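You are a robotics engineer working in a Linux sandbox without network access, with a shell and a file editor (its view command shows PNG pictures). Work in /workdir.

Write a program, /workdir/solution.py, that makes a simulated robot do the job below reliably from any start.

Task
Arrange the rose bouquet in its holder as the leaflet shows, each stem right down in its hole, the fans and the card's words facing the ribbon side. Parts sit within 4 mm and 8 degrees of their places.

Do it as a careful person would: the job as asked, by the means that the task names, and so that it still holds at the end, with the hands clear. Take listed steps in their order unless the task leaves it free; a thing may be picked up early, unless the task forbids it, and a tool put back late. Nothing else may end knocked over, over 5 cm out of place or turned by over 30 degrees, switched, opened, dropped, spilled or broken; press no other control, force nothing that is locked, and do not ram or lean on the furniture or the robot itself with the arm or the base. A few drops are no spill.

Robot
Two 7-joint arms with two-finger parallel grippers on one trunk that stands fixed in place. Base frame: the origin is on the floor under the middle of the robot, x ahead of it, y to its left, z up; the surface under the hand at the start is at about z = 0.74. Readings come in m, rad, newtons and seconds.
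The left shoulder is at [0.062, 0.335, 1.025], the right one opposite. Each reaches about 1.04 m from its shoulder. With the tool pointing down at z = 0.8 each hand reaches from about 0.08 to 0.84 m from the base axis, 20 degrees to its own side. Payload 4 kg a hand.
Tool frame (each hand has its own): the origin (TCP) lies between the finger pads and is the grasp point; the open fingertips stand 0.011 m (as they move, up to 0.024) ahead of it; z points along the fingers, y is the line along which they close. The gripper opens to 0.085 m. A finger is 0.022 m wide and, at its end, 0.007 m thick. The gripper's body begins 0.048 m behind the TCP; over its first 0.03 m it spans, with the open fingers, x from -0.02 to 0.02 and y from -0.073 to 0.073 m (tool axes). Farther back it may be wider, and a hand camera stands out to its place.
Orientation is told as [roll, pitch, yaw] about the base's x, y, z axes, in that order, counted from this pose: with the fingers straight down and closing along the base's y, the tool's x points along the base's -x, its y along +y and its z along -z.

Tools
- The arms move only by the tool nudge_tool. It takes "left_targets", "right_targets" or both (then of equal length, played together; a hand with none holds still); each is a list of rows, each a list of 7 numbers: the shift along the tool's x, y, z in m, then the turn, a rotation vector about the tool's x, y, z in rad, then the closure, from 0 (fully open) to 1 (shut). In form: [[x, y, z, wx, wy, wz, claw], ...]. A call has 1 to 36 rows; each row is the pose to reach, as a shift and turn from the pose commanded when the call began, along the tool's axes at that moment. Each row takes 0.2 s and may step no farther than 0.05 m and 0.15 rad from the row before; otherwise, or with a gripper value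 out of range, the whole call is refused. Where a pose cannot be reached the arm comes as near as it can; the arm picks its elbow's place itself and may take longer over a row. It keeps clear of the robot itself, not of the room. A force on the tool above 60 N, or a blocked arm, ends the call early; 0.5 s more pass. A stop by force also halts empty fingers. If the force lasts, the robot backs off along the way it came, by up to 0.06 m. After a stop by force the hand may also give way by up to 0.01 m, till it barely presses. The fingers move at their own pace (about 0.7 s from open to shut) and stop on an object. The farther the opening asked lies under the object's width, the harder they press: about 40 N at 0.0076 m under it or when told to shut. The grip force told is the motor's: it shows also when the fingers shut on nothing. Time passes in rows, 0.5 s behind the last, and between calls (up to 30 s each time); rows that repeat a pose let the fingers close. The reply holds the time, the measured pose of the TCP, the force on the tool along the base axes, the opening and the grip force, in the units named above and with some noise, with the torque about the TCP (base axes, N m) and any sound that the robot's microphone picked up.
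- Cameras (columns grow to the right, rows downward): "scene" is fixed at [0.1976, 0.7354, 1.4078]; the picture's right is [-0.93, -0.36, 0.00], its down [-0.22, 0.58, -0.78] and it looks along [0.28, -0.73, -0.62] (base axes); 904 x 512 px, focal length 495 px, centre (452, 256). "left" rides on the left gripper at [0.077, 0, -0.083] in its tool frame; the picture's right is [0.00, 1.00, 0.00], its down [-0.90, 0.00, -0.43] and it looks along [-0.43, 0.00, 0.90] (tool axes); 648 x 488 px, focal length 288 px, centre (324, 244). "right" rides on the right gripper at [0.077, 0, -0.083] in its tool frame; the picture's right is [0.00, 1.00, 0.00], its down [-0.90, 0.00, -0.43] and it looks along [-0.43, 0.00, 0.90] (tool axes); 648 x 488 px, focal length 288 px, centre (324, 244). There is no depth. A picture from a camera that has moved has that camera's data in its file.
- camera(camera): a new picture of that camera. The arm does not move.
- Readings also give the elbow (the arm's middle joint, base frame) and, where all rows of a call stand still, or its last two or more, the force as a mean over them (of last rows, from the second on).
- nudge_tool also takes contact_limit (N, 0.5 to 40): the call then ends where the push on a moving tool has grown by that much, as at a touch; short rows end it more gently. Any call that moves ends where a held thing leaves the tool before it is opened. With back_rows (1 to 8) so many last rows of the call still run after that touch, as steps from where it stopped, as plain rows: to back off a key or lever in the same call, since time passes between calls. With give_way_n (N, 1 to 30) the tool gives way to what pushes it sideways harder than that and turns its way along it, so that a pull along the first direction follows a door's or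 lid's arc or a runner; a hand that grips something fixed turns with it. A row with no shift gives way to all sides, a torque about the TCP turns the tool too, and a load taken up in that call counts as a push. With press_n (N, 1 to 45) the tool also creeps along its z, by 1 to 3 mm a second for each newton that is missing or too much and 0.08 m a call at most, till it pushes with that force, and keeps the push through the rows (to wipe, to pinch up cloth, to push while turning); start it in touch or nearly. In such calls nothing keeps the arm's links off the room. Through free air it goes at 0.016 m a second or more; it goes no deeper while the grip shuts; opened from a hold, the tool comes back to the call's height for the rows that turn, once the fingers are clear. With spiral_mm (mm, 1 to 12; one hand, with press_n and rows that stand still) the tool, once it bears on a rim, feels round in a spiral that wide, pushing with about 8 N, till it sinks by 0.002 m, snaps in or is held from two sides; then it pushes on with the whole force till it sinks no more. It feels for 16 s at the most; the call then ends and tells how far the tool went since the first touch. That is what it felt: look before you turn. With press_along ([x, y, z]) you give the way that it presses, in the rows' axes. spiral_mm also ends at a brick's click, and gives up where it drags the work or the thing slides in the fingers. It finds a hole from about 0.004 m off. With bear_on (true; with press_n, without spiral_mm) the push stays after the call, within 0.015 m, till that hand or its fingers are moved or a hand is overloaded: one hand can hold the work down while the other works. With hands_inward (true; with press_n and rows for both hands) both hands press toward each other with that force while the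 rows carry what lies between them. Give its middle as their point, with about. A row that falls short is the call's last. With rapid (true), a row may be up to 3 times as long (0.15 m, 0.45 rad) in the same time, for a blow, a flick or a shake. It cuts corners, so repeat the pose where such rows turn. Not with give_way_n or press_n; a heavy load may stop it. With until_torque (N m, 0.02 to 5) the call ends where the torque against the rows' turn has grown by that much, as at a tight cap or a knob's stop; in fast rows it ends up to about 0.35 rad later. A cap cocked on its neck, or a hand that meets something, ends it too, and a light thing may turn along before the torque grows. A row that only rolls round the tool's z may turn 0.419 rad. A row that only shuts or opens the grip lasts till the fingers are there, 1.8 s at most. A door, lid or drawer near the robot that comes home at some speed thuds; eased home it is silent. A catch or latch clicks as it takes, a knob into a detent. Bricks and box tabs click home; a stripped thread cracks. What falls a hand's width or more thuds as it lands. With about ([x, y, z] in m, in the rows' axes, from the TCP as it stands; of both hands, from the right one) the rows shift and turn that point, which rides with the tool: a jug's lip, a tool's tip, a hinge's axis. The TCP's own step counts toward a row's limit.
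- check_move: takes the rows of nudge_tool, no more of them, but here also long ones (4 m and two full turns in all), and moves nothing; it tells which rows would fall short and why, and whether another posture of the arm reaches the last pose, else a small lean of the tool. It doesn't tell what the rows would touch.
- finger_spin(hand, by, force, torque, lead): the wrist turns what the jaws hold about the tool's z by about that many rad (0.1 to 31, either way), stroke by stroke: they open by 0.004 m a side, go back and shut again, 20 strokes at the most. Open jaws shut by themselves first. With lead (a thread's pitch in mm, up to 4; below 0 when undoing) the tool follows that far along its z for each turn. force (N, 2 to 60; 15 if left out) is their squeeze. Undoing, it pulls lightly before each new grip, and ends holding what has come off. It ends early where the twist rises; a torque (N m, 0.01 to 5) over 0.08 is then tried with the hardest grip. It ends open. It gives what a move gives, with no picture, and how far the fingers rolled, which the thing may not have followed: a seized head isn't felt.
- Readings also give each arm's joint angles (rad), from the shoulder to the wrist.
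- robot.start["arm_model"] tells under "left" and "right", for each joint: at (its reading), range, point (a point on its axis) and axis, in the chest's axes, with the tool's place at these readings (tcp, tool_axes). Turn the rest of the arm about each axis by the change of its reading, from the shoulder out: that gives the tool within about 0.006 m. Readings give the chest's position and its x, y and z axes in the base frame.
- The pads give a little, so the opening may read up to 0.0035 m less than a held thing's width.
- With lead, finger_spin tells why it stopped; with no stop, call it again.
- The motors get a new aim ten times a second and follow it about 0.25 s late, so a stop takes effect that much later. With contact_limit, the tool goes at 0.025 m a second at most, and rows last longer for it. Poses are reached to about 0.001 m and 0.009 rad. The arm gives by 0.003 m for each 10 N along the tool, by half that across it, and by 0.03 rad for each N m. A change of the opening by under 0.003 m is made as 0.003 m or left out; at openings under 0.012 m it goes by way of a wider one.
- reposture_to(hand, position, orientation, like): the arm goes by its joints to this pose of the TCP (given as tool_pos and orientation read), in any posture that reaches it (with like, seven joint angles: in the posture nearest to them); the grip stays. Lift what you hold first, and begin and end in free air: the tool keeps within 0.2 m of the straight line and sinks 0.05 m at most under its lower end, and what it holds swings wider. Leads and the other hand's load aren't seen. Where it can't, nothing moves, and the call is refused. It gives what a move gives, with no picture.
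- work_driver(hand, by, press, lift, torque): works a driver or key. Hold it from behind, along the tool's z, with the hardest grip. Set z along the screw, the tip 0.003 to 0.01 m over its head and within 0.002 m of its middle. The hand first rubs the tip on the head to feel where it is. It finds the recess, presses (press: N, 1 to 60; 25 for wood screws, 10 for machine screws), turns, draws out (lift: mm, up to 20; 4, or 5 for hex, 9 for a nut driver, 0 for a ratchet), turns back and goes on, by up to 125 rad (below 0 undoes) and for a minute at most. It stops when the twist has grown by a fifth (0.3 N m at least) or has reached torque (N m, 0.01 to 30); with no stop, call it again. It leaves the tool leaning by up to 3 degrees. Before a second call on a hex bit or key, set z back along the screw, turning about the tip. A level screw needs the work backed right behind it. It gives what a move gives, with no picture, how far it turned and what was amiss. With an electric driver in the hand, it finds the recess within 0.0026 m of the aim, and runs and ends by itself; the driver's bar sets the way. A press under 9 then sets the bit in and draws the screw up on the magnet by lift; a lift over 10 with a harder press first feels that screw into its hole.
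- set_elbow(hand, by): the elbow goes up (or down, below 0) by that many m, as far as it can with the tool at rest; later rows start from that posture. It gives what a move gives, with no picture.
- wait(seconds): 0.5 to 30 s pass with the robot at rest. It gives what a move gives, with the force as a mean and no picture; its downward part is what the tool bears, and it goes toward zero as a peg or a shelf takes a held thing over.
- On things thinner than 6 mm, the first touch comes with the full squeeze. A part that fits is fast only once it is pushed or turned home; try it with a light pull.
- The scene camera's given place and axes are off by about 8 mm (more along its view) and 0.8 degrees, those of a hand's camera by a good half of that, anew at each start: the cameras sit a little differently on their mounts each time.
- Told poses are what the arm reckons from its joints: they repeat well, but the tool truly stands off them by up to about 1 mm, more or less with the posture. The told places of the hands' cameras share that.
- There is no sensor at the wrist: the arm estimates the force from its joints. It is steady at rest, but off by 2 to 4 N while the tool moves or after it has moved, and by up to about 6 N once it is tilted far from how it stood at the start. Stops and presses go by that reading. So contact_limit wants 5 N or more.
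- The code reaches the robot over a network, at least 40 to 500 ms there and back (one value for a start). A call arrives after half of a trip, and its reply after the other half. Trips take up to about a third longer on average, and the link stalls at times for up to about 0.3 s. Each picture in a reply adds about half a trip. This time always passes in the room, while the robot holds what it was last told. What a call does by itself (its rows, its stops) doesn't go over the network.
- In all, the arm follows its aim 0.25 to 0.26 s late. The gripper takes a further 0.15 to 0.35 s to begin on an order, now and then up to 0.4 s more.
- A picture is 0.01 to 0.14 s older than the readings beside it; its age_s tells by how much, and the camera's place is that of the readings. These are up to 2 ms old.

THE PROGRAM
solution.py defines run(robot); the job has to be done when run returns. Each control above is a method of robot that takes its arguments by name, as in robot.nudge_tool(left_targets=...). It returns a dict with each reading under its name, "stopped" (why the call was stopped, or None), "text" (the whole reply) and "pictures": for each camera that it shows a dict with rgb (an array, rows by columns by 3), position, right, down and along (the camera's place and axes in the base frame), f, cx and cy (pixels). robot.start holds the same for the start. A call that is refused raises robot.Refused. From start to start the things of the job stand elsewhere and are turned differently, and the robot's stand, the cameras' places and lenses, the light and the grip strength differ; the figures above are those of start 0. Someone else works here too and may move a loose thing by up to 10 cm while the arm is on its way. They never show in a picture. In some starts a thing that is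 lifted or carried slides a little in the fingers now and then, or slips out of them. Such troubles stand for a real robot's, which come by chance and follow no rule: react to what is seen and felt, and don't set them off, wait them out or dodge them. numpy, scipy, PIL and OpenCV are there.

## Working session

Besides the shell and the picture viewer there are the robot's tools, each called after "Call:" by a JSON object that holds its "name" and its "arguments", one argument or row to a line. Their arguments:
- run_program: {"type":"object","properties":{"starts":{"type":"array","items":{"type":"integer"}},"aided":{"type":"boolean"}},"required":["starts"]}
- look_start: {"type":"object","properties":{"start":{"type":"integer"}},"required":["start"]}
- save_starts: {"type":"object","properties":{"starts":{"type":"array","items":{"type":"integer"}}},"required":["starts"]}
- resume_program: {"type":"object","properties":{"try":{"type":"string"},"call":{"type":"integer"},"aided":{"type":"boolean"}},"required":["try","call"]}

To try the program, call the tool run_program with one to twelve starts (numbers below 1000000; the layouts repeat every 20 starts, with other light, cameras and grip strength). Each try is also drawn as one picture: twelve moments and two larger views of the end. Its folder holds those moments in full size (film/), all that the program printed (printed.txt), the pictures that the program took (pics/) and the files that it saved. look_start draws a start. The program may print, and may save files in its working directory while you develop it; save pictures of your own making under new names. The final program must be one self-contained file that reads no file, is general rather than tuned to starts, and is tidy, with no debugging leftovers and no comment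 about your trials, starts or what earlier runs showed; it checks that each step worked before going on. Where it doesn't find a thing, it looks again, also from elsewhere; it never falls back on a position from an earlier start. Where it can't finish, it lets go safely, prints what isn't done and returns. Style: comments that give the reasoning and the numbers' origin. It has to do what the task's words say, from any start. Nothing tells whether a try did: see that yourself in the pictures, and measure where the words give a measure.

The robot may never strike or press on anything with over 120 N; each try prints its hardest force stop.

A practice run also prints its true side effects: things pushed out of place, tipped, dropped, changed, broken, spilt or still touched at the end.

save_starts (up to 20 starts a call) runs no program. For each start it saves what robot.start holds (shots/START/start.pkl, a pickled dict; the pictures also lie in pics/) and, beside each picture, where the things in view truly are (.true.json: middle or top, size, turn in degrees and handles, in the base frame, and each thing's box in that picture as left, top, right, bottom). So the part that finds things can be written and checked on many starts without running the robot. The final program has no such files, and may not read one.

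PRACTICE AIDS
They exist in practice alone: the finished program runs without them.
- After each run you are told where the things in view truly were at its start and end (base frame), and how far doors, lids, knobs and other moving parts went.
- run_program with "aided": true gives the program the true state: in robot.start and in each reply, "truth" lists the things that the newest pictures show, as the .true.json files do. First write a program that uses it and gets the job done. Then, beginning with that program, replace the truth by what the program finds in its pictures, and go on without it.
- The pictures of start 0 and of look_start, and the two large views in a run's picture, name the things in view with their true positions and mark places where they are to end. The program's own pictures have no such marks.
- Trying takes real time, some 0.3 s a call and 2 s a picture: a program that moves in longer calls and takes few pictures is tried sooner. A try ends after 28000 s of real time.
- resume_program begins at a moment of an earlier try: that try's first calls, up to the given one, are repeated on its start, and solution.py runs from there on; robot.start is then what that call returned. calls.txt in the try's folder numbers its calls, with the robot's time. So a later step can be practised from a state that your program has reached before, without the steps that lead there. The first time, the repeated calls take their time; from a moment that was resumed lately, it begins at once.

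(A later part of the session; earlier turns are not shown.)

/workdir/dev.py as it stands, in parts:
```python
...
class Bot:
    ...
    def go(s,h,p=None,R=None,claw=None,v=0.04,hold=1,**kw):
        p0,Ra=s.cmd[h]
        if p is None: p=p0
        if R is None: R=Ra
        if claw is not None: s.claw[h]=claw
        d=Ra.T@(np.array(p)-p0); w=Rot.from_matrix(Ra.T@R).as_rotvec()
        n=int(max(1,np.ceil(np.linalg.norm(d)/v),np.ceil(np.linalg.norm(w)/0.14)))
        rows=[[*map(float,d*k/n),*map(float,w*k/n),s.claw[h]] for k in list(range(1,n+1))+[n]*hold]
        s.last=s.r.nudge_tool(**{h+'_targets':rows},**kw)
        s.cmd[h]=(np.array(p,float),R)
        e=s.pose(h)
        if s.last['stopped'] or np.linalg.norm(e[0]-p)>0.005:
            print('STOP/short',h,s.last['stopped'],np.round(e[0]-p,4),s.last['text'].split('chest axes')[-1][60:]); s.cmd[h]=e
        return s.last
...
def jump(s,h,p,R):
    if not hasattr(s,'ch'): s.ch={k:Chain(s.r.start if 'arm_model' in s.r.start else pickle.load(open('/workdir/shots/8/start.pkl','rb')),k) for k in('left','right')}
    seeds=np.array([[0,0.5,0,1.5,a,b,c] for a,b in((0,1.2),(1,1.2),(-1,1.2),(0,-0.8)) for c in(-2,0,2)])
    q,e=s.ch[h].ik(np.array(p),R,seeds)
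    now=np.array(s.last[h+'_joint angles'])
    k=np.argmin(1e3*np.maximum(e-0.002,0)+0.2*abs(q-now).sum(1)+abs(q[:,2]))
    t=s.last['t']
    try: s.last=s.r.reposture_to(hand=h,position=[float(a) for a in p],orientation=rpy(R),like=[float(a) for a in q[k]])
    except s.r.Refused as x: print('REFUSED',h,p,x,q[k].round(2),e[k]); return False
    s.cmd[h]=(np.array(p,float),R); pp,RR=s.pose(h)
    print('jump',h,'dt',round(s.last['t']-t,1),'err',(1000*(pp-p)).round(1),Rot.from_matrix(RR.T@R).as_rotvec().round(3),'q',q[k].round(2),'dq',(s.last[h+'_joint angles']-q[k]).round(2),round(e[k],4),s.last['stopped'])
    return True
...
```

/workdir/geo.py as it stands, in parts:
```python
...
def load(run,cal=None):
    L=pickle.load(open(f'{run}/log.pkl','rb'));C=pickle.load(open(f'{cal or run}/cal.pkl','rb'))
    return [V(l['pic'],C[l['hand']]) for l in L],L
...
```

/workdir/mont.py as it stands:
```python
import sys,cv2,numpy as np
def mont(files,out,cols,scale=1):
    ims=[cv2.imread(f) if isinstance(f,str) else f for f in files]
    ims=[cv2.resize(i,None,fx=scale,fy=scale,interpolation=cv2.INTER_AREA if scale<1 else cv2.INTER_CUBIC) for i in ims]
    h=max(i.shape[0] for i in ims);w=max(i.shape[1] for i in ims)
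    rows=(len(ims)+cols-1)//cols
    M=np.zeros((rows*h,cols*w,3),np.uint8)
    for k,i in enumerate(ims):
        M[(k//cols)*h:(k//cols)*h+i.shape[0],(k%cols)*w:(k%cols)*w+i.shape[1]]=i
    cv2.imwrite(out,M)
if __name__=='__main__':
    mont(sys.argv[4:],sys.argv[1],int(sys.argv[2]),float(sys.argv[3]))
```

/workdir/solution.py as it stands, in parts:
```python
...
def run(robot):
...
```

View /workdir/start0/pics/000_scene.png

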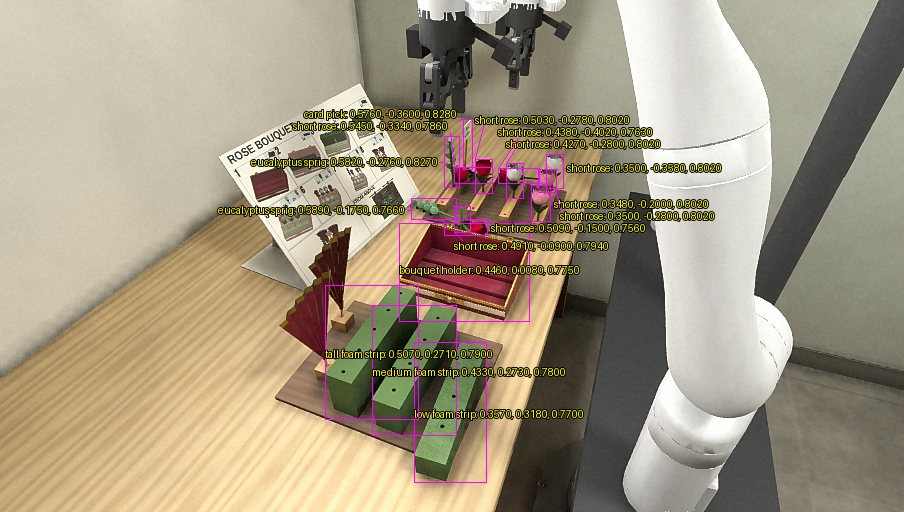

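```bash
cd /workdir; python3 - <<'E'
import pickle,json
s=pickle.load(open('shots/0/start.pkl','rb'))
print([k for k in s]); print(s['arm_model']['right'])
print(open('shots/0/pics/000_scene.true.json').read()[:2500])
E
ls runs runs/004_start8 runs/004_start8/pics | head -40
```

```text
['stopped', 'text', 't', 'left_tool_pos', 'left_orientation', 'left_wrist_force', 'left_moment', 'left_gripper_width', 'left_grasp_force', 'left_joint angles', 'left_elbow', 'right_tool_pos', 'right_orientation', 'right_wrist_force', 'right_moment', 'right_gripper_width', 'right_grasp_force', 'right_joint angles', 'right_elbow', 'chest position', 'chest axes', 'pictures', 'arm_model']
{'at': [2.17468, -0.65206, 1.48754, 1.66836, 0.64996, 1.54252, 2.41187], 'range': [[-3.05433, 3.05433], [-2.19911, 2.19911], [-3.05433, 3.05433], [0.03491, 2.53073], [-3.05433, 3.05433], [-2.04204, 2.04204], [-3.05433, 3.05433]], 'point': [[0.06, -0.33, -0.1284], [0.0644, -0.3269, 0.0], [0.1422, -0.4284, 0.1672], [0.2114, -0.5296, 0.3383], [0.3634, -0.387, 0.3365], [0.4423, -0.3163, 0.3336], [0.4423, -0.3161, 0.1661]], 'axis': [[0.0, 0.0, 1.0], [-0.8231, -0.5679, 0.0], [-0.3446, 0.4995, -0.7948], [-0.5182, 0.6048, 0.6047], [-0.7454, -0.666, 0.0273], [-0.6663, 0.7457, -0.0002], [-0.0008, -0.0005, 1.0]], 'slides': [False, False, False, False, False, False, False], 'tcp': [0.4424, -0.316, 0.0241], 'tool_axes': [[-1.0, 0.0005, -0.0008], [0.0005, 1.0, 0.0005], [0.0008, 0.0005, -1.0]]}
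{"time_s": 0.0, "things": [{"name": "bouquet holder", "centre": [0.446, 0.008, 0.775], "size": [0.217, 0.166, 0.07], "yaw": 178.0, "tilt": 0, "foot_top_z": [0.74, 0.81], "box": [399, 223, 529, 321]}, {"name": "low foam strip", "centre": [0.357, 0.318, 0.77], "size": [0.208, 0.044, 0.044], "yaw": 93.0, "tilt": 0, "foot_top_z": [0.748, 0.792], "box": [414, 342, 486, 482]}, {"name": "medium foam strip", "centre": [0.433, 0.273, 0.78], "size": [0.208, 0.044, 0.064], "yaw": -92.0, "tilt": 0, "foot_top_z": [0.748, 0.812], "box": [372, 305, 456, 435]}, {"name": "tall foam strip", "centre": [0.507, 0.271, 0.79], "size": [0.208, 0.044, 0.084], "yaw": -92.0, "tilt": 0, "foot_top_z": [0.748, 0.832], "box": [325, 285, 418, 419]}, {"name": "short rose", "centre": [0.348, -0.2, 0.802], "size": [0.042, 0.041, 0.108], "yaw": -90.0, "tilt": 2, "foot_top_z": [0.747, 0.857], "box": [531, 185, 550, 221]}, {"name": "short rose", "centre": [0.35, -0.28, 0.802], "size": [0.042, 0.041, 0.108], "yaw": -90.0, "tilt": 2, "foot_top_z": [0.747, 0.857], "box": [538, 169, 556, 192]}, {"name": "short rose", "centre": [0.35, -0.358, 0.802], "size": [0.042, 0.041, 0.108], "yaw": -90.0, "tilt": 2, "foot_top_z": [0.747, 0.857], "box": [546, 154, 563, 188]}, {"name": "short rose", "centre": [0.491, -0.09, 0.794], "size": [0.042, 0.041, 0.108], "yaw": -10.0, "tilt": 180, "foot_top_z": [0.74, 0.848], "box": [454, 206, 470, 232]}, {"name": "short rose", "centre": [0.427, -0.28, 0.802], "size": [0.042, 0.041, 0.108], "yaw": -90.0, "tilt": 2, "foot_top_z": [0.747, 0.857], "box": [506, 163, 523, 198]}, {"name": "short rose", "centre": [0.438, -0.402, 0.763], "size": [0.042, 0.041, 0.108], "yaw": 116.0, "tilt": 83, "foot_top_z": [0.729, 0.797], "box": [498, 168, 539, 183]}, {"name": "short rose", "centre": [0.509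, -0.15, 0.756], "size": [0.042, 0.041, 0.108], "yaw": -45.0, "tilt": 84, "foot_top_z": [0.728, 0.784], "box": [444, 219, 487, 235]}, {"name": "short rose", "centre": [0.503, -0.278, 0.802], "size": [0.042, 0.041, 0.108], "yaw": -90.0, "tilt": 2, "foot_top_z": [0.747, 0.857], "box": [475, 159, 492, 193]}, {"name": "short rose", "centre": [0.545, -0.334, 0.786], "size": [0.042, 0.041, 0.108], "yaw": 94.0, "tilt": 79, "foot_top_z": [0.751, 0.821], "box": [454, 167, 492, 183]}, {"name": "eucalyptus sprig", "centre": [0.589, -0.175, 0.766], "size": [0.038, 0.036, 0.158], "yaw": 55.0, "tilt": 101, "foot_top_z": [0.726, 0.805], "box": [411, 198, 456, 219]}, {"name": "eucalyptus sprig", "centre": [
runs:
002_start1
003_start0
004_start8
005_start8
006_start8
007_start8

runs/004_start8:
cal.pkl
calls.txt
film
film.png
log.pkl
pics
printed.txt
solution.py

runs/004_start8/pics:
000_left.json
000_left.png
000_right.json
000_right.png
000_scene.json
000_scene.png
003_left.json
003_left.png
006_left.json
006_left.png
008_left.json
008_left.png
011_left.json
011_left.png
013_left.json
013_left.png
015_left.json
015_left.png
018_left.json
018_left.png
020_left.json
```

```bash
cd /workdir; cat > truth.py <<'E'
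import json,glob,pickle,numpy as np
def things(k):
    out=[]
    for c in('scene','right','left'):
        for t in json.load(open(f'/workdir/shots/{k}/pics/000_{c}.true.json'))['things']:
            if not any(o['name']==t['name'] and o['centre']==t['centre'] for o in out): out.append(t)
    return out
E
python3 - <<'E'
from truth import *
for k in range(20):
    s=pickle.load(open(f'shots/{k}/start.pkl','rb'));T=things(k)
    h=[t for t in T if 'holder' in t['name']][0];a=np.radians(h['yaw']);R=np.array([[np.cos(a),-np.sin(a)],[np.sin(a),np.cos(a)]])
    H=np.array([(x,-.0565) for x in(-.052,0,.052)]+[(x,-.007) for x in(-.078,-.026,.026,.078)]+[(x,.0425) for x in(-.09,-.046,0,.046,.09)]+[(-.066,.076),(.066,.076)])@R.T+h['centre'][:2]
    A=np.array(s['chest axes']).T;o=np.array(s['chest position'])
    sh={n:(A@np.array(s['arm_model'][n]['point'][1])+o) for n in('left','right')}
    dl,dr=[np.linalg.norm(H-sh[n][:2],axis=1) for n in('left','right')]
    print(k,h['centre'][:2],h['yaw'],o,'L %.2f-%.2f R %.2f-%.2f'%(dl.min(),dl.max(),dr.min(),dr.max()),'fansL',dl[-2:].round(2),'backR',dr[7:12].round(2),len(T),sorted(set(t['name'] for t in T if not any(w in t['name'] for w in('rose','strip','holder','euc','card')))))
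E
```

```text
0 [0.446, 0.008] 178.0 [0.     0.     1.0247] L 0.43-0.60 R 0.41-0.58 fansL [0.6  0.51] backR [0.55 0.52 0.48 0.44 0.41] 16 []
1 [0.531, -0.079] -110.0 [ 0.0000e+00 -1.0000e-04  1.0246e+00] L 0.55-0.72 R 0.46-0.63 fansL [0.68 0.72] backR [0.63 0.6  0.56 0.53 0.5 ] 16 []
2 [0.459, -0.029] 116.0 [-0.     -0.      1.0245] L 0.44-0.61 R 0.41-0.56 fansL [0.58 0.45] backR [0.44 0.45 0.45 0.46 0.48] 16 []
3 [0.544, -0.001] -175.0 [-1.0000e-04 -1.0000e-04  1.0248e+00] L 0.51-0.69 R 0.49-0.66 fansL [0.69 0.6 ] backR [0.65 0.61 0.57 0.52 0.49] 16 []
4 [0.388, -0.081] -163.0 [-1.0000e-04  0.0000e+00  1.0248e+00] L 0.46-0.62 R 0.32-0.49 fansL [0.62 0.58] backR [0.49 0.45 0.4  0.36 0.32] 16 []
5 [0.495, 0.103] 7.0 [0.0000e+00 1.0000e-04 1.0247e+00] L 0.39-0.57 R 0.54-0.72 fansL [0.39 0.51] backR [0.58 0.61 0.65 0.68 0.72] 16 []
6 [0.522, -0.076] -162.0 [ 2.0000e-04 -1.0000e-04  1.0248e+00] L 0.54-0.72 R 0.43-0.61 fansL [0.72 0.66] backR [0.61 0.57 0.52 0.47 0.43] 16 []
7 [0.456, -0.069] 164.0 [ 1.0000e-04 -2.0000e-04  1.0246e+00] L 0.49-0.66 R 0.37-0.55 fansL [0.66 0.55] backR [0.51 0.48 0.44 0.41 0.39] 16 []
8 [0.46, 0.063] 10.0 [-2.0000e-04 -0.0000e+00  1.0249e+00] L 0.38-0.56 R 0.49-0.66 fansL [0.38 0.49] backR [0.52 0.56 0.59 0.63 0.66] 16 []
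9 [0.487, 0.152] 3.0 [-1.0000e-04 -0.0000e+00  1.0249e+00] L 0.37-0.54 R 0.57-0.75 fansL [0.37 0.5 ] backR [0.62 0.65 0.68 0.71 0.74] 16 []
10 [0.418, -0.008] -82.0 [-1.0000e-04 -0.0000e+00  1.0247e+00] L 0.42-0.59 R 0.41-0.58 fansL [0.5  0.59] backR [0.57 0.54 0.52 0.49 0.48] 16 []
11 [0.374, 0.09] -5.0 [-2.000e-04 -1.000e-04  1.025e+00] L 0.30-0.47 R 0.45-0.63 fansL [0.3  0.43] backR [0.53 0.54 0.57 0.59 0.61] 16 []
12 [0.52, 0.119] 7.0 [ 1.0000e-04 -0.0000e+00  1.0247e+00] L 0.41-0.58 R 0.57-0.75 fansL [0.41 0.53] backR [0.61 0.64 0.67 0.71 0.74] 16 []
13 [0.428, 0.035] -161.0 [-1.0000e-04  1.0000e-04  1.0247e+00] L 0.40-0.57 R 0.42-0.60 fansL [0.57 0.51] backR [0.59 0.55 0.51 0.46 0.42] 16 []
14 [0.481, 0.008] -89.0 [-2.0000e-04  1.0000e-04  1.0248e+00] L 0.46-0.63 R 0.47-0.65 fansL [0.56 0.63] backR [0.64 0.61 0.58 0.55 0.53] 16 []
15 [0.534, 0.081] -98.0 [0.0000e+00 1.0000e-04 1.0247e+00] L 0.46-0.63 R 0.56-0.73 fansL [0.59 0.63] backR [0.73 0.7  0.66 0.63 0.6 ] 16 []
16 [0.528, -0.013] -89.0 [-0.     -0.      1.0247] L 0.50-0.68 R 0.49-0.67 fansL [0.61 0.68] backR [0.66 0.63 0.61 0.58 0.57] 16 []
17 [0.507, 0.062] -86.0 [0.0000e+00 1.0000e-04 1.0249e+00] L 0.45-0.62 R 0.52-0.70 fansL [0.56 0.62] backR [0.69 0.66 0.63 0.61 0.59] 16 []
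18 [0.447, -0.082] -180.0 [0.0000e+00 2.0000e-04 1.0247e+00] L 0.49-0.67 R 0.36-0.54 fansL [0.67 0.58] backR [0.52 0.48 0.44 0.4  0.36] 16 []
19 [0.54, 0.024] -81.0 [-0.      0.      1.0247] L 0.49-0.67 R 0.53-0.70 fansL [0.59 0.67] backR [0.68 0.66 0.64 0.62 0.61] 16 []
```

```bash
mkdir -p /workdir/src /workdir/exp && cd /workdir
cat > src/a_base.py <<'E'
"""Arranges the rose bouquet in its holder as the leaflet shows."""
import itertools

import cv2
import numpy as np
from scipy import ndimage
from scipy.optimize import least_squares
from scipy.spatial.transform import Rotation


# ----------------------------------------------------------------------------------------------
# Geometry. Lengths are in m, angles in rad; a pose is a 4 x 4 matrix in the base frame.
# ----------------------------------------------------------------------------------------------

X, Y, Z = np.eye(3)
DEG = np.pi / 180


def length(v):
    return np.sqrt(np.einsum("...i,...i->...", v, v))


def unit(v):
    v = np.asarray(v, float)
    return v / np.maximum(length(v), 1e-12)[..., None]


def heading(azimuth, slope=0.0):
    """The direction at this azimuth that rises by this slope."""
    return np.array([np.cos(azimuth) * np.cos(slope), np.sin(azimuth) * np.cos(slope), np.sin(slope)])


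def turn(vectors):
    """Rotation matrices from rotation vectors."""
    vectors = np.asarray(vectors, float)
    return Rotation.from_rotvec(vectors.reshape(-1, 3)).as_matrix().reshape(vectors.shape + (3,))


def turn_vector(matrices):
    return Rotation.from_matrix(matrices).as_rotvec()


def frame(z, x=None):
    """Axes (as columns) with this z, and with x as near to the given one as can be."""
    z = unit(z)
    if x is None or length(np.cross(z, x)) < 1e-6:
        x = np.eye(3)[np.argmin(np.abs(z))]
    y = unit(np.cross(z, x))
    return np.stack([np.cross(y, z), y, z], 1)


def pose(position=(0, 0, 0), axes=np.eye(3)):
    position, axes = np.asarray(position, float), np.asarray(axes, float)
    matrix = np.zeros(np.broadcast_shapes(position.shape[:-1], axes.shape[:-2]) + (4, 4))
    matrix[..., :3, :3], matrix[..., :3, 3], matrix[..., 3, 3] = axes, position, 1
    return matrix


def spun(angle):
    """The pose that is turned by this angle about z."""
    return pose(axes=turn(np.multiply.outer(angle, Z)))


def shifted(poses, shift):
    return pose(poses[..., :3, 3] + shift, poses[..., :3, :3])


def inverse(poses):
    return np.linalg.inv(poses)


def carry(poses, points):
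    """Points given in the frame of each pose, seen from the base."""
    points = np.asarray(points, float)
    if points.ndim == 1:
        return poses[..., :3, :3] @ points + poses[..., :3, 3]
    return points @ np.swapaxes(poses[..., :3, :3], -1, -2) + poses[..., None, :3, 3]


def between(first, last, shares):
    """Poses on the straight way from one pose to another."""
    shares = np.asarray(shares, float)[:, None]
    twist = turn_vector(first[:3, :3].T @ last[:3, :3])
    return pose(first[:3, 3] + shares * (last[:3, 3] - first[:3, 3]), first[:3, :3] @ turn(shares * twist))


class Solid:
    """A box, or a cylinder about its z, that stands for a part of a thing or of the robot."""

    def __init__(self, place, half, is_round=False):
        self.place, self.half, self.is_round = place, np.asarray(half, float), is_round

    @staticmethod
    def box(x, y, z):
        low, high = np.sort(np.array([x, y, z], float), 1).T
        return Solid(pose((low + high) / 2), (high - low) / 2)

    @staticmethod
    def rod(radius, start, end):
        start, end = (np.multiply(Z, p) if np.isscalar(p) else np.asarray(p, float) for p in (start, end))
        return Solid(pose((start + end) / 2, frame(end - start)), [radius, radius, length(end - start) / 2], True)

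    def at(self, place):
        return Solid(place @ self.place, self.half, self.is_round)

    def distance(self, points):
        """How far the points lie outside; below zero inside."""
        local = np.abs((points - self.place[:3, 3]) @ self.place[:3, :3])
        if self.is_round:
            out = np.stack([np.hypot(local[..., 0], local[..., 1]), local[..., 2]], -1) - self.half[1:]
        else:
            out = local - self.half
        return length(np.maximum(out, 0)) + np.minimum(out.max(-1), 0)

    def skin(self, spacing):
        """Points on the surface, about this far apart."""
        lines = [np.linspace(-1, 1, int(np.ceil(2 * h / spacing)) + 1) for h in self.half]
        grid = np.stack(np.meshgrid(*lines), -1).reshape(-1, 3)
        grid = grid[np.abs(grid).max(1) == 1]
        if self.is_round:
            grid[:, :2] = unit(grid[:, :2]) * np.abs(grid[:, :2]).max(1, keepdims=True)
        return carry(self.place, grid * self.half)

    def hides(self, eye, points):
        """Whether the solid, taken as a box, lies on the sight line from the eye to each point."""
        axes = self.place[:3, :3]
        start, way = (eye - self.place[:3, 3]) @ axes, (points - eye) @ axes + 1e-12
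        half = self.half * ([0.85, 0.85, 1] if self.is_round else 1)
        a, b = (-half - start) / way, (half - start) / way
        enter, leave = np.minimum(a, b).max(-1), np.maximum(a, b).min(-1)
        return (enter < leave) & (enter < 1) & (leave > 0)


def clearance(points, solids, enough=0.05):
    """The least distance from each set of points (last but one axis) to the solids, up to `enough`."""
    least = np.full(points.shape[:-2], enough)
    low, high = points.min(-2), points.max(-2)
    middle, radius = (low + high) / 2, length(high - low) / 2
    for solid in solids:
        near = solid.distance(middle) - radius < least
        if near.any():
            least[near] = np.minimum(least[near], solid.distance(points[near]).min(-1))
    return least
E
cat > src/c_arm.py <<'E'


# ----------------------------------------------------------------------------------------------
# The robot: its shape, its kinematics and its moves
# ----------------------------------------------------------------------------------------------

FULL_OPENING = 0.0853
TOOL_AT_REST = np.diag([-1.0, 1.0, -1.0])          # the tool's axes at roll = pitch = yaw = 0
CAMERA_PLACE = np.array([0.077, 0.0, -0.083])      # in the tool frame, as the manual gives it
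ROW_SHIFT, ROW_TURN, MOST_ROWS = 0.048, 0.145, 36  # just under what nudge_tool allows


class Setback(Exception):
    """A step did not work; the job looks again and has another go."""


def fingertip(opening):
    """How far the fingertips stand ahead of the TCP: they swing forward as they close."""
    return np.interp(opening, [0.017, 0.051, 0.068, FULL_OPENING], [0.0245, 0.021, 0.017, 0.011])


def finger_solids(opening):
    """Both fingers in the tool frame: a thin end, the thicker rest of the pad, and the knuckle."""
    tip, inner = fingertip(opening), opening / 2
    return [Solid.box((-wide, wide), (side * inner, side * (inner + thick)), (tip - back, tip - front))
            for side in (-1, 1)
            for wide, thick, front, back in ((0.011, 0.007, 0, 0.007), (0.011, 0.013, 0.007, 0.039),
                                             (0.018, 0.034, 0.039, 0.065))]


# The rest of the hand in the tool frame, measured in pictures that the other hand took of it.
HAND_SOLIDS = [
    Solid.box((-0.020, 0.020), (-0.074, 0.074), (-0.085, -0.046)),    # palm and finger links
    Solid.rod(0.040, -0.15, -0.075),                                   # motor housing
    Solid.box((-0.057, -0.03), (-0.018, 0.018), (-0.120, -0.081)),    # connector
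    Solid.box((0.03, 0.100), (-0.022, 0.022), (-0.118, -0.080)),      # camera on its bracket
    Solid.box((0.03, 0.082), (-0.046, 0.046), (-0.168, -0.138)),      # module on the wrist
    Solid.rod(0.048, -0.33, -0.15),                                    # wrist
]
HAND_SKIN = np.vstack([solid.skin(0.02 if solid.half[2] > 0.05 else 0.013) for solid in HAND_SOLIDS])
LINK_RADIUS = 0.055


def finger_skin(opening, spacing=0.005):
    return np.vstack([solid.skin(spacing) for solid in finger_solids(opening)])


class Arm:
    """One arm. `readings` is shared by both arms and always holds the newest reply."""

    def __init__(self, robot, side, readings):
        self.robot, self.side, self.readings = robot, side, readings
        model = robot.start["arm_model"][side]
        chest = pose(robot.start["chest position"], np.transpose(robot.start["chest axes"]))
        self.model_angles = np.array(model["at"])
        self.lowest, self.highest = np.transpose(model["range"])
        self.joint_points = carry(chest, model["point"])
        self.joint_axes = unit(model["axis"] @ chest[:3, :3].T)
        self.model_tool = chest @ pose(model["tcp"], frame(model["tool_axes"][2], model["tool_axes"][0]))
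        self.shoulder = self.joint_points[1]
        self.opening = self.width          # the opening that is asked of the fingers
        self.mount = np.eye(4)             # how the camera truly sits, against what is told
        self.load = None                   # the thing in the fingers
        self.hold = None                   # and its pose in the tool frame

    # ---- readings

    def read(self, name):
        return np.array(self.readings[f"{self.side}_{name}"], float)

    @property
    def tool(self):
        axes = Rotation.from_euler("xyz", self.read("orientation")).as_matrix() @ TOOL_AT_REST
        return pose(self.read("tool_pos"), axes)

    @property
    def angles(self):
        return self.read("joint angles")

    @property
    def width(self):
        return float(self.read("gripper_width"))

    # ---- kinematics

    def forward(self, angles):
        """Tool poses, joint points and joint axes for rows of joint angles."""
        angles = np.atleast_2d(angles)
        turns = turn((angles - self.model_angles)[..., None] * self.joint_axes)
        axes, shift = np.tile(np.eye(3), (len(angles), 1, 1)), np.zeros((len(angles), 3))
        points, directions = np.empty((2, len(angles), 7, 3))
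        for i in range(7):
            points[:, i], directions[:, i] = axes @ self.joint_points[i] + shift, axes @ self.joint_axes[i]
            axes = axes @ turns[:, i]
            shift = points[:, i] - axes @ self.joint_points[i]
        return pose(shift, axes) @ self.model_tool, points, directions

    def converge(self, goals, seeds, steps=24):
        """Joint angles near the seeds that reach the goals, and whether they do.

        The spare joint keeps the elbow up and the joints off their stops. The last joint is left
        free and wrapped afterwards, since it can be wound either way round.
        """
        angles = np.array(np.broadcast_to(seeds, (len(goals), 7)))
        low, high = self.lowest + 0.1, self.highest - 0.1
        for step in range(steps + 1):
            tools, points, directions = self.forward(angles)
            twist = turn_vector(goals[:, :3, :3] @ tools[:, :3, :3].transpose(0, 2, 1))
            error = np.hstack([goals[:, :3, 3] - tools[:, :3, 3], 0.3 * twist])
            if step == steps:
                break
            swing = np.cross(directions, tools[:, None, :3, 3] - points)
            rates = np.concatenate([swing, 0.3 * directions], 2)
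            ease = 0.5 * (np.maximum(low + 0.3 - angles, 0) - np.maximum(angles - high + 0.3, 0))
            ease[:, 2], ease[:, 6] = -0.3 * angles[:, 2], 0
            ease *= step < steps - 6
            rest = error - np.einsum("nji,nj->ni", rates, ease)
            normal = rates.transpose(0, 2, 1) @ rates + 1e-4 * np.eye(6)
            change = (rates @ np.linalg.solve(normal, rest[..., None]))[..., 0] + ease
            angles += change * np.minimum(1, 0.5 / (np.abs(change).max(1, keepdims=True) + 1e-9))
            angles[:, :6] = np.clip(angles[:, :6], low[:6], high[:6])
        angles[:, 6] = (angles[:, 6] + np.pi) % (2 * np.pi) - np.pi
        # An elbow that is all but straight leaves no reach in hand for corrections.
        sound = (np.abs(angles[:, 6]) < 2.8) & (np.abs(angles[:, 2]) < 0.8) & (angles[:, 3] > 0.4)
        return angles, sound & (length(error) < 0.001)

    def solve(self, goals):
        """The handiest elbow-up posture for each tool pose, and whether there is one."""
        wrists = np.array([[0, 1.3], [1.3, 1.3], [-1.3, 1.3], [0, -0.8]])
        seeds = np.tile([0, 0.6, 0, 1.4, 0, 0, 0], (len(goals), len(wrists), 1))
        seeds[..., 4:6] = wrists
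        way = carry(goals, -0.31 * Z) - self.shoulder
        seeds[..., 0] = np.sign(self.joint_axes[0, 2]) * np.arctan2(way[:, 1], way[:, 0])[:, None]
        angles, reached = self.converge(np.repeat(goals, len(wrists), 0), seeds.reshape(-1, 7))
        angles, reached = angles.reshape(seeds.shape), reached.reshape(seeds.shape[:2])
        best = np.argmin(np.abs(angles[..., 4]) + 1.5 * (angles[..., 5] < 0) + 100 * ~reached, 1)
        rows = np.arange(len(goals))
        return angles[rows, best], reached[rows, best]

    def link_points(self, angles):
        """Points along the middle of the upper arm's outer half and of the forearm."""
        points = self.forward(angles)[1]
        shares = np.linspace(0, 1, 7)[:, None]
        return np.concatenate([points[:, i, None] + shares * (points[:, k, None] - points[:, i, None])
                               for i, k in ((2, 3), (3, 5))], 1)

    def solids(self):
        """The arm as it stands, for the other arm to keep clear of."""
        tool, points = self.tool, self.forward(self.angles)[1][0]
        parts = [solid.at(tool) for solid in HAND_SOLIDS + finger_solids(self.width)]
        parts += [Solid.rod(LINK_RADIUS, points[i], points[k]) for i, k in ((1, 3), (3, 5))]
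        parts += [Solid(pose(points[i]), [LINK_RADIUS] * 3, True) for i in (3, 5)]
        return parts + (self.load.solids(tool @ self.hold) if self.load else [])

    # ---- moves

    def call(self, name, **arguments):
        """Makes a call, keeps its readings and returns why it was stopped, if it was."""
        try:
            self.readings.update(getattr(self.robot, name)(**arguments))
        except self.robot.Refused as refusal:
            raise Setback(f"the {self.side} arm refused a move: {refusal}") from refusal
        return self.readings["stopped"]

    def rows(self, tools):
        steps = inverse(self.tool) @ tools
        claw = np.full(len(steps), np.clip(1 - self.opening / FULL_OPENING, 0, 1))
        return np.column_stack([steps[:, :3, 3], turn_vector(steps[:, :3, :3]), claw]).tolist()

    def nudge(self, tools, **options):
        return self.call("nudge_tool", **{f"{self.side}_targets": self.rows(tools)}, **options)

    def glide(self, goal, stride=ROW_SHIFT, **options):
        """Moves the tool straight to a pose near by. Returns why it was stopped, if it was."""
        step = inverse(self.tool) @ goal
        count = max(length(step[:3, 3]) / stride, length(turn_vector(step[:3, :3])) / ROW_TURN)
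        count = int(min(count + 1, MOST_ROWS - 1))
        return self.nudge(between(self.tool, goal, np.minimum(np.arange(1, count + 2) / count, 1)), **options)

    def set_opening(self, opening):
        self.opening = min(opening, FULL_OPENING)
        return self.nudge(np.array([self.tool] * 3))

    def follow(self, postures):
        """Takes the tool along the way that the joints would take it through these postures."""
        tools = self.forward(postures)[0]
        steps = inverse(tools[:-1]) @ tools[1:]
        turns = length(turn_vector(steps[:, :3, :3]))
        # Rows are rotation vectors from the call's first pose, so they step up to 1.3 times as far
        # as the tool turns, as long as a call stays under 2.2 rad.
        effort = np.cumsum(np.r_[0, np.maximum(length(steps[:, :3, 3]) / ROW_SHIFT, turns / ROW_TURN) + 1e-9])
        marks = np.linspace(0, effort[-1], int(effort[-1] * 1.1) + 2)[1:]
        way = np.column_stack([np.interp(marks, effort, column) for column in postures.T])
        while len(way):
            tools = self.forward(way[:MOST_ROWS - 1])[0]
            rows = np.vstack([np.zeros(7), self.rows(tools)])
            fits = (length(np.diff(rows[:, 3:6], axis=0)) < 0.149) & (length(rows[1:, 3:6]) < 2.6)
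            count = max(1, int(np.argmin(np.r_[fits, False])))
            check = self.robot.check_move(**{f"{self.side}_targets": self.rows(tools[:count])})
            if check[f"{self.side} hand would fall short"]:
                stopped = self.reposture(way[count - 1])
            else:
                stopped = self.nudge(tools[list(range(count)) + [count - 1] * (count == len(way))])
                # In rows the arm picks its own elbow; plans hold only for the posture they chose.
                if not stopped and np.abs(self.angles - way[count - 1]).max() > 0.6:
                    stopped = self.reposture(way[count - 1])
            if stopped:
                raise Setback(f"the {self.side} arm was stopped on its way: {stopped}")
            way = way[count:]

    def reposture(self, angles):
        goal = self.forward(angles)[0][0]
        orientation = Rotation.from_matrix(goal[:3, :3] @ TOOL_AT_REST).as_euler("xyz")
        return self.call("reposture_to", hand=self.side, position=goal[:3, 3].tolist(),
                         orientation=orientation.tolist(), like=np.asarray(angles).tolist())
E
cat > build.py <<'E'
"""build.py [exp file]: src/*.py -> lib.py (always) and solution.py (plus the experiment's run, if given)"""
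import sys,glob,os
os.chdir('/workdir')
text=''.join(open(f).read() for f in sorted(glob.glob('src/*.py')))
open('lib.py','w').write(text)
if len(sys.argv)>1 and sys.argv[1]=='lib': sys.exit()
if len(sys.argv)>1: text+='\n\n'+open(sys.argv[1]).read()
open('solution.py','w').write(text)
print(len(text.splitlines()),'lines')
E
cat > off.py <<'E'
import os; os.environ['OPENBLAS_NUM_THREADS']='1'
import pickle,sys,time,json,glob,subprocess
subprocess.run([sys.executable,'/workdir/build.py','lib'])
from lib import *
from mont import mont
np.set_printoptions(precision=4,suppress=True,linewidth=170)
class FakeRobot:
    def __init__(s,k=0): s.start=pickle.load(open(f'/workdir/shots/{k%20}/start.pkl','rb'))
E
python3 - <<'E'
from off import *
r=FakeRobot(0); rd=dict(r.start); a=Arm(r,'right',rd)
print(len(HAND_SKIN),len(finger_skin(0.05)), a.joint_axes[0])
rng=np.random.default_rng(0)
Q=np.c_[rng.uniform(-1,1,300),rng.uniform(0.2,1.3,300),np.zeros(300),rng.uniform(.5,2.3,300),rng.uniform(-1.5,1.5,300),rng.uniform(.2,1.8,300),rng.uniform(-2.7,2.7,300)]
T=a.forward(Q)[0];t=time.time();q,ok=a.solve(T);print(time.time()-t,ok.mean(),np.percentile(abs(q-Q).max(1)[ok],[50,90,99]))
t=time.time();q,ok=a.solve(T[:1]);print(time.time()-t)
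print(a.forward([0.3,0.6,0,1.4,0,1.1,0])[0][0])
for k in range(20):
    s=FakeRobot(k).start;print(k,np.round(s['left_joint angles'],1),np.round(s['left_tool_pos'],2),np.round(s['right_joint angles'],1),np.round(s['right_tool_pos'],2))
E
```

```text
1052 976 [0. 0. 1.]
0.1799008846282959 1.0 [0.0896 0.6248 1.4227]
0.0068683624267578125
[[ 0.9544  0.2959  0.0396  0.572 ]
 [ 0.2957 -0.9552  0.0123 -0.17  ]
 [ 0.0415 -0.     -0.9991  0.932 ]
 [ 0.      0.      0.      1.    ]]
0 [ 0.4  0.4 -0.3  1.2  0.1  1.6  2.5] [0.45 0.08 1.11] [ 2.2 -0.7  1.5  1.7  0.6  1.5  2.4] [ 0.44 -0.32  1.05]
1 [ 0.6  0.5 -0.1  0.8  0.1  1.8  2.4] [0.46 0.   1.15] [ 0.4  0.3  1.   1.6 -0.2  1.4 -2.6] [ 0.44 -0.45  1.08]
2 [ 0.4  0.4 -0.3  1.1  0.1  1.7  2.5] [0.45 0.07 1.13] [ 2.1 -0.6  1.4  1.6  0.6  1.7  2.5] [ 0.43 -0.34  1.1 ]
3 [ 0.   0.3 -0.6  1.3  0.2  1.6  2.5] [0.44 0.13 1.11] [ 0.6  0.5  1.1  1.5 -0.4  1.4 -2.6] [ 0.5  -0.38  1.05]
4 [ 0.7  0.5  0.   0.8 -0.   1.8  2.5] [0.46 0.01 1.16] [-0.1  0.5  0.7  1.3 -0.3  1.4 -2.4] [ 0.48 -0.56  1.05]
5 [0.6 0.2 0.  1.4 0.  1.6 2.5] [0.36 0.1  1.14] [-0.4  0.5 -1.   1.4  0.4  1.4  2.5] [ 0.49 -0.23  1.05]
6 [ 0.4  0.6 -0.3  0.8  0.2  1.7  2.5] [0.54 0.05 1.1 ] [ 0.6  0.3  1.1  1.6 -0.3  1.4 -2.6] [ 0.45 -0.41  1.05]
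7 [ 0.6  0.2 -0.1  1.3  0.   1.6  2.4] [0.37 0.06 1.14] [ 0.5  0.4  1.   1.4 -0.3  1.5 -2.6] [ 0.47 -0.43  1.1 ]
8 [ 0.   0.3 -0.6  1.4  0.2  1.5  2.5] [0.44 0.14 1.08] [-0.4  0.3 -1.1  1.5  0.3  1.5  2.5] [ 0.42 -0.19  1.08]
9 [ 0.1  0.  -0.2  1.5  0.   1.6  2.9] [0.38 0.25 1.14] [ 0.1  0.4 -0.6  1.4  0.2  1.4  2.5] [ 0.44 -0.12  1.07]
10 [ 0.2  0.4 -0.4  1.4  0.2  1.4  2.5] [0.45 0.11 1.07] [ 0.8  0.5  1.3  1.5 -0.5  1.5 -2.6] [ 0.49 -0.35  1.05]
11 [-0.1  0.3 -0.4  1.4  0.1  1.4  2.9] [0.48 0.26 1.08] [ 0.1  0.3 -0.6  1.3  0.2  1.6  2.5] [ 0.44 -0.13  1.12]
12 [-0.3  0.3 -0.9  1.5  0.2  1.5  2.6] [0.42 0.19 1.09] [-0.3  0.3 -0.9  1.5  0.2  1.5  2.5] [ 0.42 -0.18  1.09]
13 [ 0.5  0.4 -0.2  1.   0.1  1.7  2.5] [0.46 0.06 1.14] [-0.8  0.6 -1.5  1.5  0.6  1.6  2.5] [ 0.46 -0.3   1.08]
14 [ 0.1  0.3 -0.6  1.5  0.2  1.4  2.5] [0.44 0.13 1.06] [-0.7  0.5 -1.3  1.5  0.5  1.5  2.6] [ 0.46 -0.29  1.07]
15 [ 0.6  0.2 -0.   1.4  0.   1.6  2.5] [0.36 0.1  1.15] [-0.7  0.3 -1.3  1.5  0.3  1.5  2.5] [ 0.4  -0.23  1.11]
16 [ 0.7  0.2  0.1  1.3 -0.   1.6  2.5] [0.37 0.08 1.15] [-0.9  0.6 -1.6  1.4  0.6  1.7  2.5] [ 0.44 -0.32  1.12]
17 [ 0.1  0.3 -0.5  1.3  0.1  1.6  2.6] [0.44 0.14 1.13] [-0.6  0.5 -1.1  1.5  0.4  1.5  2.6] [ 0.47 -0.27  1.06]
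18 [ 0.9  0.4  0.1  1.3 -0.   1.4  2.3] [ 0.37 -0.03  1.06] [ 0.3  0.2  0.9  1.6 -0.2  1.4 -2.6] [ 0.42 -0.46  1.07]
19 [ 0.1  0.3 -0.5  1.3  0.1  1.6  2.6] [0.43 0.15 1.13] [-0.8  0.6 -1.4  1.5  0.6  1.5  2.5] [ 0.46 -0.29  1.06]
```

```bash
cd /workdir && python3 - <<'E'
import re
s=open('src/c_arm.py').read()
s=s.replace('''def finger_skin(opening, spacing=0.005):
    return np.vstack([solid.skin(spacing) for solid in finger_solids(opening)])
''','''def finger_skin(opening):
    return np.vstack([solid.skin(0.005 if solid.half[0] < 0.015 else 0.01) for solid in finger_solids(opening)])
''')
s=s.replace('''    def solids(self):
        """The arm as it stands''','''    def skin(self):
        """Points on the hand and on what it holds, in the tool frame."""
        load = [solid.skin(0.01) for solid in self.load.solids(self.hold)] if self.load else []
        return np.vstack([HAND_SKIN, finger_skin(self.width)] + load)

    def room(self, angles, solids):
        """The clearance between the solids and the arm with its load, for rows of joint angles."""
        hand = clearance(carry(self.forward(angles)[0], self.skin()), solids)
        return np.minimum(hand, clearance(self.link_points(angles), solids, 0.05 + LINK_RADIUS) - LINK_RADIUS)

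    def route(self, goal, solids):
        """Postures that lead to the goal clear of the solids, or None.

        If the direct way is barred, either end is tried raised: the shoulder leans back, with the
        elbow or the wrist making up for the tilt.
        """
        start = self.angles
        lifts = [np.array([0, -size, 0, size * share, 0, size * (1 - share), 0])
                 for size, share in ((0, 0), (0.15, 0), (0.3, 1), (0.3, 0), (0.5, 0.5), (0.55, 0), (0.8, 0.6))]
        at_start, at_goal = self.room(np.array([start, goal]), solids) - 0.003
        for first, last in sorted(itertools.product(lifts, lifts), key=lambda pair: -pair[0][1] - pair[1][1]):
            corners = np.clip([start, start + first, goal + last, goal], self.lowest + 0.1, self.highest - 0.1)
            way = np.vstack([start] + [np.linspace(a, b, int(np.abs((b - a) * JOINT_LEVERS).max() / 0.02) + 2)[1:]
                                       for a, b in zip(corners, corners[1:])])
            gone = np.cumsum(np.r_[0, length(np.diff(self.forward(way)[0][:, :3, 3], axis=0))])
            need = np.minimum(0.025, np.minimum(at_start + 0.2 * gone, at_goal + 0.2 * (gone[-1] - gone)))
            if all((self.room(way[k::4], solids) >= need[k::4]).all() for k in range(min(4, len(way)))):
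                return way
        return None

    def solids(self):
        """The arm as it stands''')
s=s.replace('''LINK_RADIUS = 0.055
''','''LINK_RADIUS = 0.055
JOINT_LEVERS = np.array([0.7, 0.7, 0.5, 0.6, 0.4, 0.4, 0.12])   # how far the hand moves per rad, at most
''')
s=s.replace('''        # Rows are rotation vectors from the call's first pose, so they step up to 1.3 times as far
        # as the tool turns, as long as a call stays under 2.2 rad.
''','')
s=s.replace('''            rows = np.vstack([np.zeros(7), self.rows(tools)])
''','''            # Rows are rotation vectors from the call's first pose. Far from it they step wider
            # than the tool turns, and a new call has to begin.
            rows = np.vstack([np.zeros(7), self.rows(tools)])
''')
open('src/c_arm.py','w').write(s)
E
cat > src/b_view.py <<'E'


# ----------------------------------------------------------------------------------------------
# Pictures
# ----------------------------------------------------------------------------------------------

class View:
    """A picture of a hand's camera, with the means to get from its pixels to the room and back."""

    def __init__(self, picture, arm, tool, opening):
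        self.rgb, self.arm, self.tool, self.opening = picture["rgb"], arm, tool, opening
        self.told = pose(picture["position"], frame(picture["along"], picture["right"]))
        self.focal = picture["f"]
        self.middle = np.array([picture["cx"], picture["cy"]]) - 0.5    # pixel centres are whole numbers

    @property
    def place(self):
        return self.told @ self.arm.mount

    @property
    def eye(self):
        return self.place[:3, 3]

    def project(self, points):
        place = self.place
        local = (points - place[:3, 3]) @ place[:3, :3]
        return local[..., :2] / np.maximum(local[..., 2:], 1e-3) * self.focal + self.middle

    def rays(self, pixels):
        flat = (np.asarray(pixels, float) - self.middle) / self.focal
        return unit(np.concatenate([flat, np.ones_like(flat[..., :1])], -1) @ self.place[:3, :3].T)

    def on_level(self, pixels, height):
        rays = self.rays(pixels)
        return self.eye + rays * (height - self.eye[2]) / np.minimum(rays[..., 2:], -1e-3)
E
cat > src/f_cell.py <<'E'


# ----------------------------------------------------------------------------------------------
# Moving about and looking
# ----------------------------------------------------------------------------------------------

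TABLE = 0.74
# A target is put 11 degrees beside the tool's z: in the middle of what the fingers leave free.
SIGHT = np.array([-np.sin(11 * DEG), 0, np.cos(11 * DEG)])
ROOM = [Solid.box((0.15, 1.5), (-1.5, 1.5), (0.5, TABLE)),      # the table
        Solid.box((1.02, 1.5), (-1.5, 1.5), (0.5, 2.5)),        # the wall behind it
        Solid.box((-0.5, 1.5), (-1.5, -0.82), (0.5, 2.5)),      # the wall on the right
        Solid.box((-0.3, 0.14), (-0.42, 0.42), (0.5, 1.1))]     # the robot's own shoulders
# Until the table has been seen, all is taken as occupied up to the height of the fans, and the
# far side up to that of the leaflet.
UNSEEN = [Solid.box((0.2, 1.1), (-0.7, 0.7), (TABLE, 0.97)), Solid.box((0.7, 1.1), (-0.7, 0.7), (TABLE, 1.02))]


class Cell:
    """Both arms, and how they get about among the things on the table."""

    def __init__(self, robot):
        self.robot = robot
        readings = dict(robot.start)
        self.left, self.right = Arm(robot, "left", readings), Arm(robot, "right", readings)

    def other(self, arm):
        return self.right if arm is self.left else self.left

    def obstacles(self):
        return ROOM + UNSEEN

    def resting_posture(self, arm):
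        """Drawn back and swung to the arm's own side, high over the table."""
        swing = np.sign(arm.shoulder[1] * arm.joint_axes[0, 2]) * 0.35
        return np.array([swing, 0.1, 0, 1.4, 0, 1.5, np.clip(arm.angles[6], -2, 2)])

    def unfold(self):
        """Brings both arms from whatever posture they start in to the elbow-up one."""
        for arm in (self.right, self.left):
            arm.glide(shifted(arm.tool, Z * max(0, 1.12 - arm.tool[2, 3])))
            arm.reposture(self.resting_posture(arm))

    def travel(self, arm, goal):
        """Takes the arm to a posture; the other arm makes way if it has to."""
        other = self.other(arm)
        way = None
        if arm.room(goal[None], other.solids())[0] > 0.03:
            way = arm.route(goal, self.obstacles() + other.solids())
        if way is None:
            self.rest(other)
            way = arm.route(goal, self.obstacles() + other.solids())
        if way is None:
            raise Setback(f"no clear way for the {arm.side} arm")
        arm.follow(way)

    def rest(self, arm):
        way = arm.route(self.resting_posture(arm), self.obstacles() + self.other(arm).solids())
        if way is None:
            raise Setback(f"no clear way back for the {arm.side} arm")
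        arm.follow(way)

    def snap(self, arm):
        picture = self.robot.camera(camera=arm.side)["pictures"][arm.side]
        return View(picture, arm, arm.tool, arm.width)

    def viewpoint(self, arm, target, azimuth, slope, distance, solids):
        """A posture that looks at the target from about this side, slope and distance, or None.

        The picture is best upright, with the fingers beyond the target; where the arm can't do
        that, it is rolled, and then the viewpoint is shifted.
        """
        shifts = itertools.product((0, 0.2, -0.2, 0.4), (1, 0.85, 1.2, 1.4), (0, 0.3, -0.3), np.arange(-3, 5) * np.pi / 4)
        costs, tools = [], []
        for steeper, farther, aside, roll in shifts:
            outward = heading(azimuth + aside, min(slope + steeper, 1.55))
            axes = frame(-outward, -Z) @ turn(roll * Z) @ frame(SIGHT, X).T
            tools.append(pose(target + outward * distance * farther - axes @ CAMERA_PLACE, axes))
            costs.append(4 * abs(steeper) + 3 * abs(farther - 1) + 2 * abs(aside) + 0.35 * abs(roll))
        for batch in np.array_split(np.argsort(costs), 12):
            postures, reached = arm.solve(np.array(tools)[batch])
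            if reached.any():
                postures, cost = postures[reached], np.array(costs)[batch][reached]
                cost += 0.15 * np.abs(postures - arm.angles).max(1) + 100 * (arm.room(postures, solids) < 0.025)
                if cost.min() < 100:
                    return postures[np.argmin(cost)]
        return None

    def look_round(self, arm, target, azimuths, slope, distance):
        """Pictures of a place from these sides, taken in the order that winds the wrist least."""
        postures = [self.viewpoint(arm, target, azimuth, slope, distance, self.obstacles()) for azimuth in azimuths]
        postures = sorted((p for p in postures if p is not None), key=lambda p: p[6])
        if postures and abs(postures[-1][6] - arm.angles[6]) < abs(postures[0][6] - arm.angles[6]):
            postures.reverse()
        views = []
        for posture in postures:
            self.travel(arm, posture)
            views.append(self.snap(arm))
        return views
E
cat > exp/collect.py <<'E'
def run(robot):
    import time,pickle
    t0=time.time(); log=[]; calls={}
    cell=Cell(robot)
    orig=Arm.call
    def call(s,name,**k):
        a=time.time(); b=s.readings['t']; r=orig(s,name,**k); c=calls.setdefault(name,[0,0,0]); c[0]+=1; c[1]+=round(time.time()-a,1); c[2]+=round(s.readings['t']-b,1); return r
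    Arm.call=call
    tag=['']
    def snap(arm):
        r=robot.camera(camera=arm.side); p=r['pictures'][arm.side]
        log.append(dict(tag=tag[0],side=arm.side,pic=p,tool=arm.tool,width=arm.width,q=arm.angles,truth=r.get('truth')))
    cell.snap=snap
    try:
        cell.unfold()
        tag[0]='R'; cell.look_round(cell.right,np.array([0.49,-0.27,0.78]),np.arange(8)*np.pi/4+0.2,60*DEG,0.40)
        tag[0]='L'; cell.look_round(cell.left,np.array([0.46,0.2,0.78]),np.arange(8)*np.pi/4+0.2,60*DEG,0.40)
        cell.obstacles=lambda: ROOM+[Solid.box((0.2,1.1),(-0.7,0.7),(TABLE,0.91)),Solid.box((0.45,1.1),(0.1,0.7),(TABLE,0.94)),UNSEEN[1]]
        H=[t for l in log for t in l['truth'] if 'holder' in t['name']][0]['centre']
        tag[0]='HL'; cell.look_round(cell.left,np.array(H),np.arange(4)*np.pi/2+0.8,65*DEG,0.28)
        tag[0]='HR'; cell.look_round(cell.right,np.array(H),np.arange(4)*np.pi/2+0.8,65*DEG,0.28)
        tag[0]='R2'; cell.look_round(cell.right,np.array([0.49,-0.27,0.78]),np.arange(5)*np.pi*0.4,58*DEG,0.31)
    except Setback as e: print('SETBACK',e)
    pickle.dump(log,open('log.pkl','wb'))
    print(''.join(l['tag'][-1] for l in log),round(time.time()-t0),time.strftime('%T'),cell.left.readings['t'],{k:np.round(v).tolist() for k,v in calls.items()})
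E
python3 build.py exp/collect.py; python3 - <<'E'
from off import *
c=Cell(FakeRobot(0))
for arm,t in((c.right,[0.49,-0.27,0.78]),(c.left,[0.46,0.2,0.78])):
    print(arm.forward(c.resting_posture(arm))[0][0][:3,3])
    for az in np.arange(8)*np.pi/4+0.2:
        t0=time.time();q=c.viewpoint(arm,np.array(t),az,60*DEG,0.4,c.obstacles())
        print(round(az,2),q,None if q is None else carry(arm.forward(q)[0][0],CAMERA_PLACE),round(time.time()-t0,2))
E
```

```text
550 lines
[ 0.4356 -0.4654  1.1592]
0.2 [0.1565 0.7627 0.0082 0.8566 0.011  1.8535 0.0512] [ 0.6566 -0.2362  1.0744] 0.09
0.99 [0.4082 0.7055 0.0335 0.799  0.1745 1.9079 0.6406] [ 0.6005 -0.1033  1.1264] 0.09
1.77 [0.5834 0.3811 0.0063 1.348  0.3052 1.5401 1.1639] [ 0.4503 -0.074   1.1264] 0.09
2.56 [ 0.5687  0.0219 -0.0043  1.8051  0.3264  1.1963  1.8806] [ 0.3233 -0.1595  1.1264] 0.09
3.34 [-0.3814 -0.1666 -0.0632  2.0315  2.7696 -1.0331 -0.0792] [ 0.294  -0.3097  1.1264] 0.09
4.13 [-0.3302  0.0766 -0.0007  1.7474 -0.3384  1.2484 -1.7302] [ 0.3795 -0.4367  1.1264] 0.1
4.91 [-0.2922  0.4362 -0.0089  1.2642 -0.2888  1.5985 -1.0725] [ 0.5297 -0.466   1.1264] 0.09
5.7 [-0.2709  0.7253 -0.0865  0.8224 -0.2245  1.8968  0.3211] [ 0.6567 -0.3805  1.1264] 0.08
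[0.4353 0.4659 1.1593]
0.2 [ 0.1581  0.6781 -0.0163  1.0169 -0.1103  1.7558 -0.3753] [0.6266 0.2338 1.0744] 0.08
0.99 [-0.0834  0.4945 -0.0143  1.1708 -0.2558  1.6795 -0.9165] [0.5705 0.3667 1.1264] 0.09
1.77 [-0.1886  0.1459 -0.0021  1.6676 -0.3409  1.3373 -1.5026] [0.4203 0.396  1.1264] 0.09
2.56 [-0.2778 -0.0868 -0.014   1.9658  2.721  -1.1407  0.2542] [0.2933 0.3105 1.1264] 0.09
3.34 [ 0.6644 -0.0937 -0.0248  1.9149  0.2817  1.1225  2.1554] [0.264  0.1603 1.1264] 0.09
4.13 [0.7994 0.2583 0.0032 1.5234 0.3261 1.4389 1.3043] [0.3495 0.0333 1.1264] 0.1
4.91 [0.6496 0.5891 0.026  1.0094 0.213  1.7858 0.7653] [0.4997 0.004  1.1264] 0.09
5.7 [0.3961 0.7098 0.0131 0.9569 0.058  1.7999 0.2051] [0.6017 0.1061 1.0744] 0.09
```

```bash
cd /workdir && python3 - <<'E'
s=open('src/c_arm.py').read()
s=s.replace('''        sound = (np.abs(angles[:, 6]) < 2.8) & (np.abs(angles[:, 2]) < 0.8) & (angles[:, 3] > 0.4)
''','''        sound = (np.abs(angles[:, [2, 4, 6]]) < [0.8, 2.1, 2.8]).all(1) & (angles[:, 3] > 0.4)
''')
open('src/c_arm.py','w').write(s)
E
python3 build.py exp/collect.py
```

```text
550 lines
```

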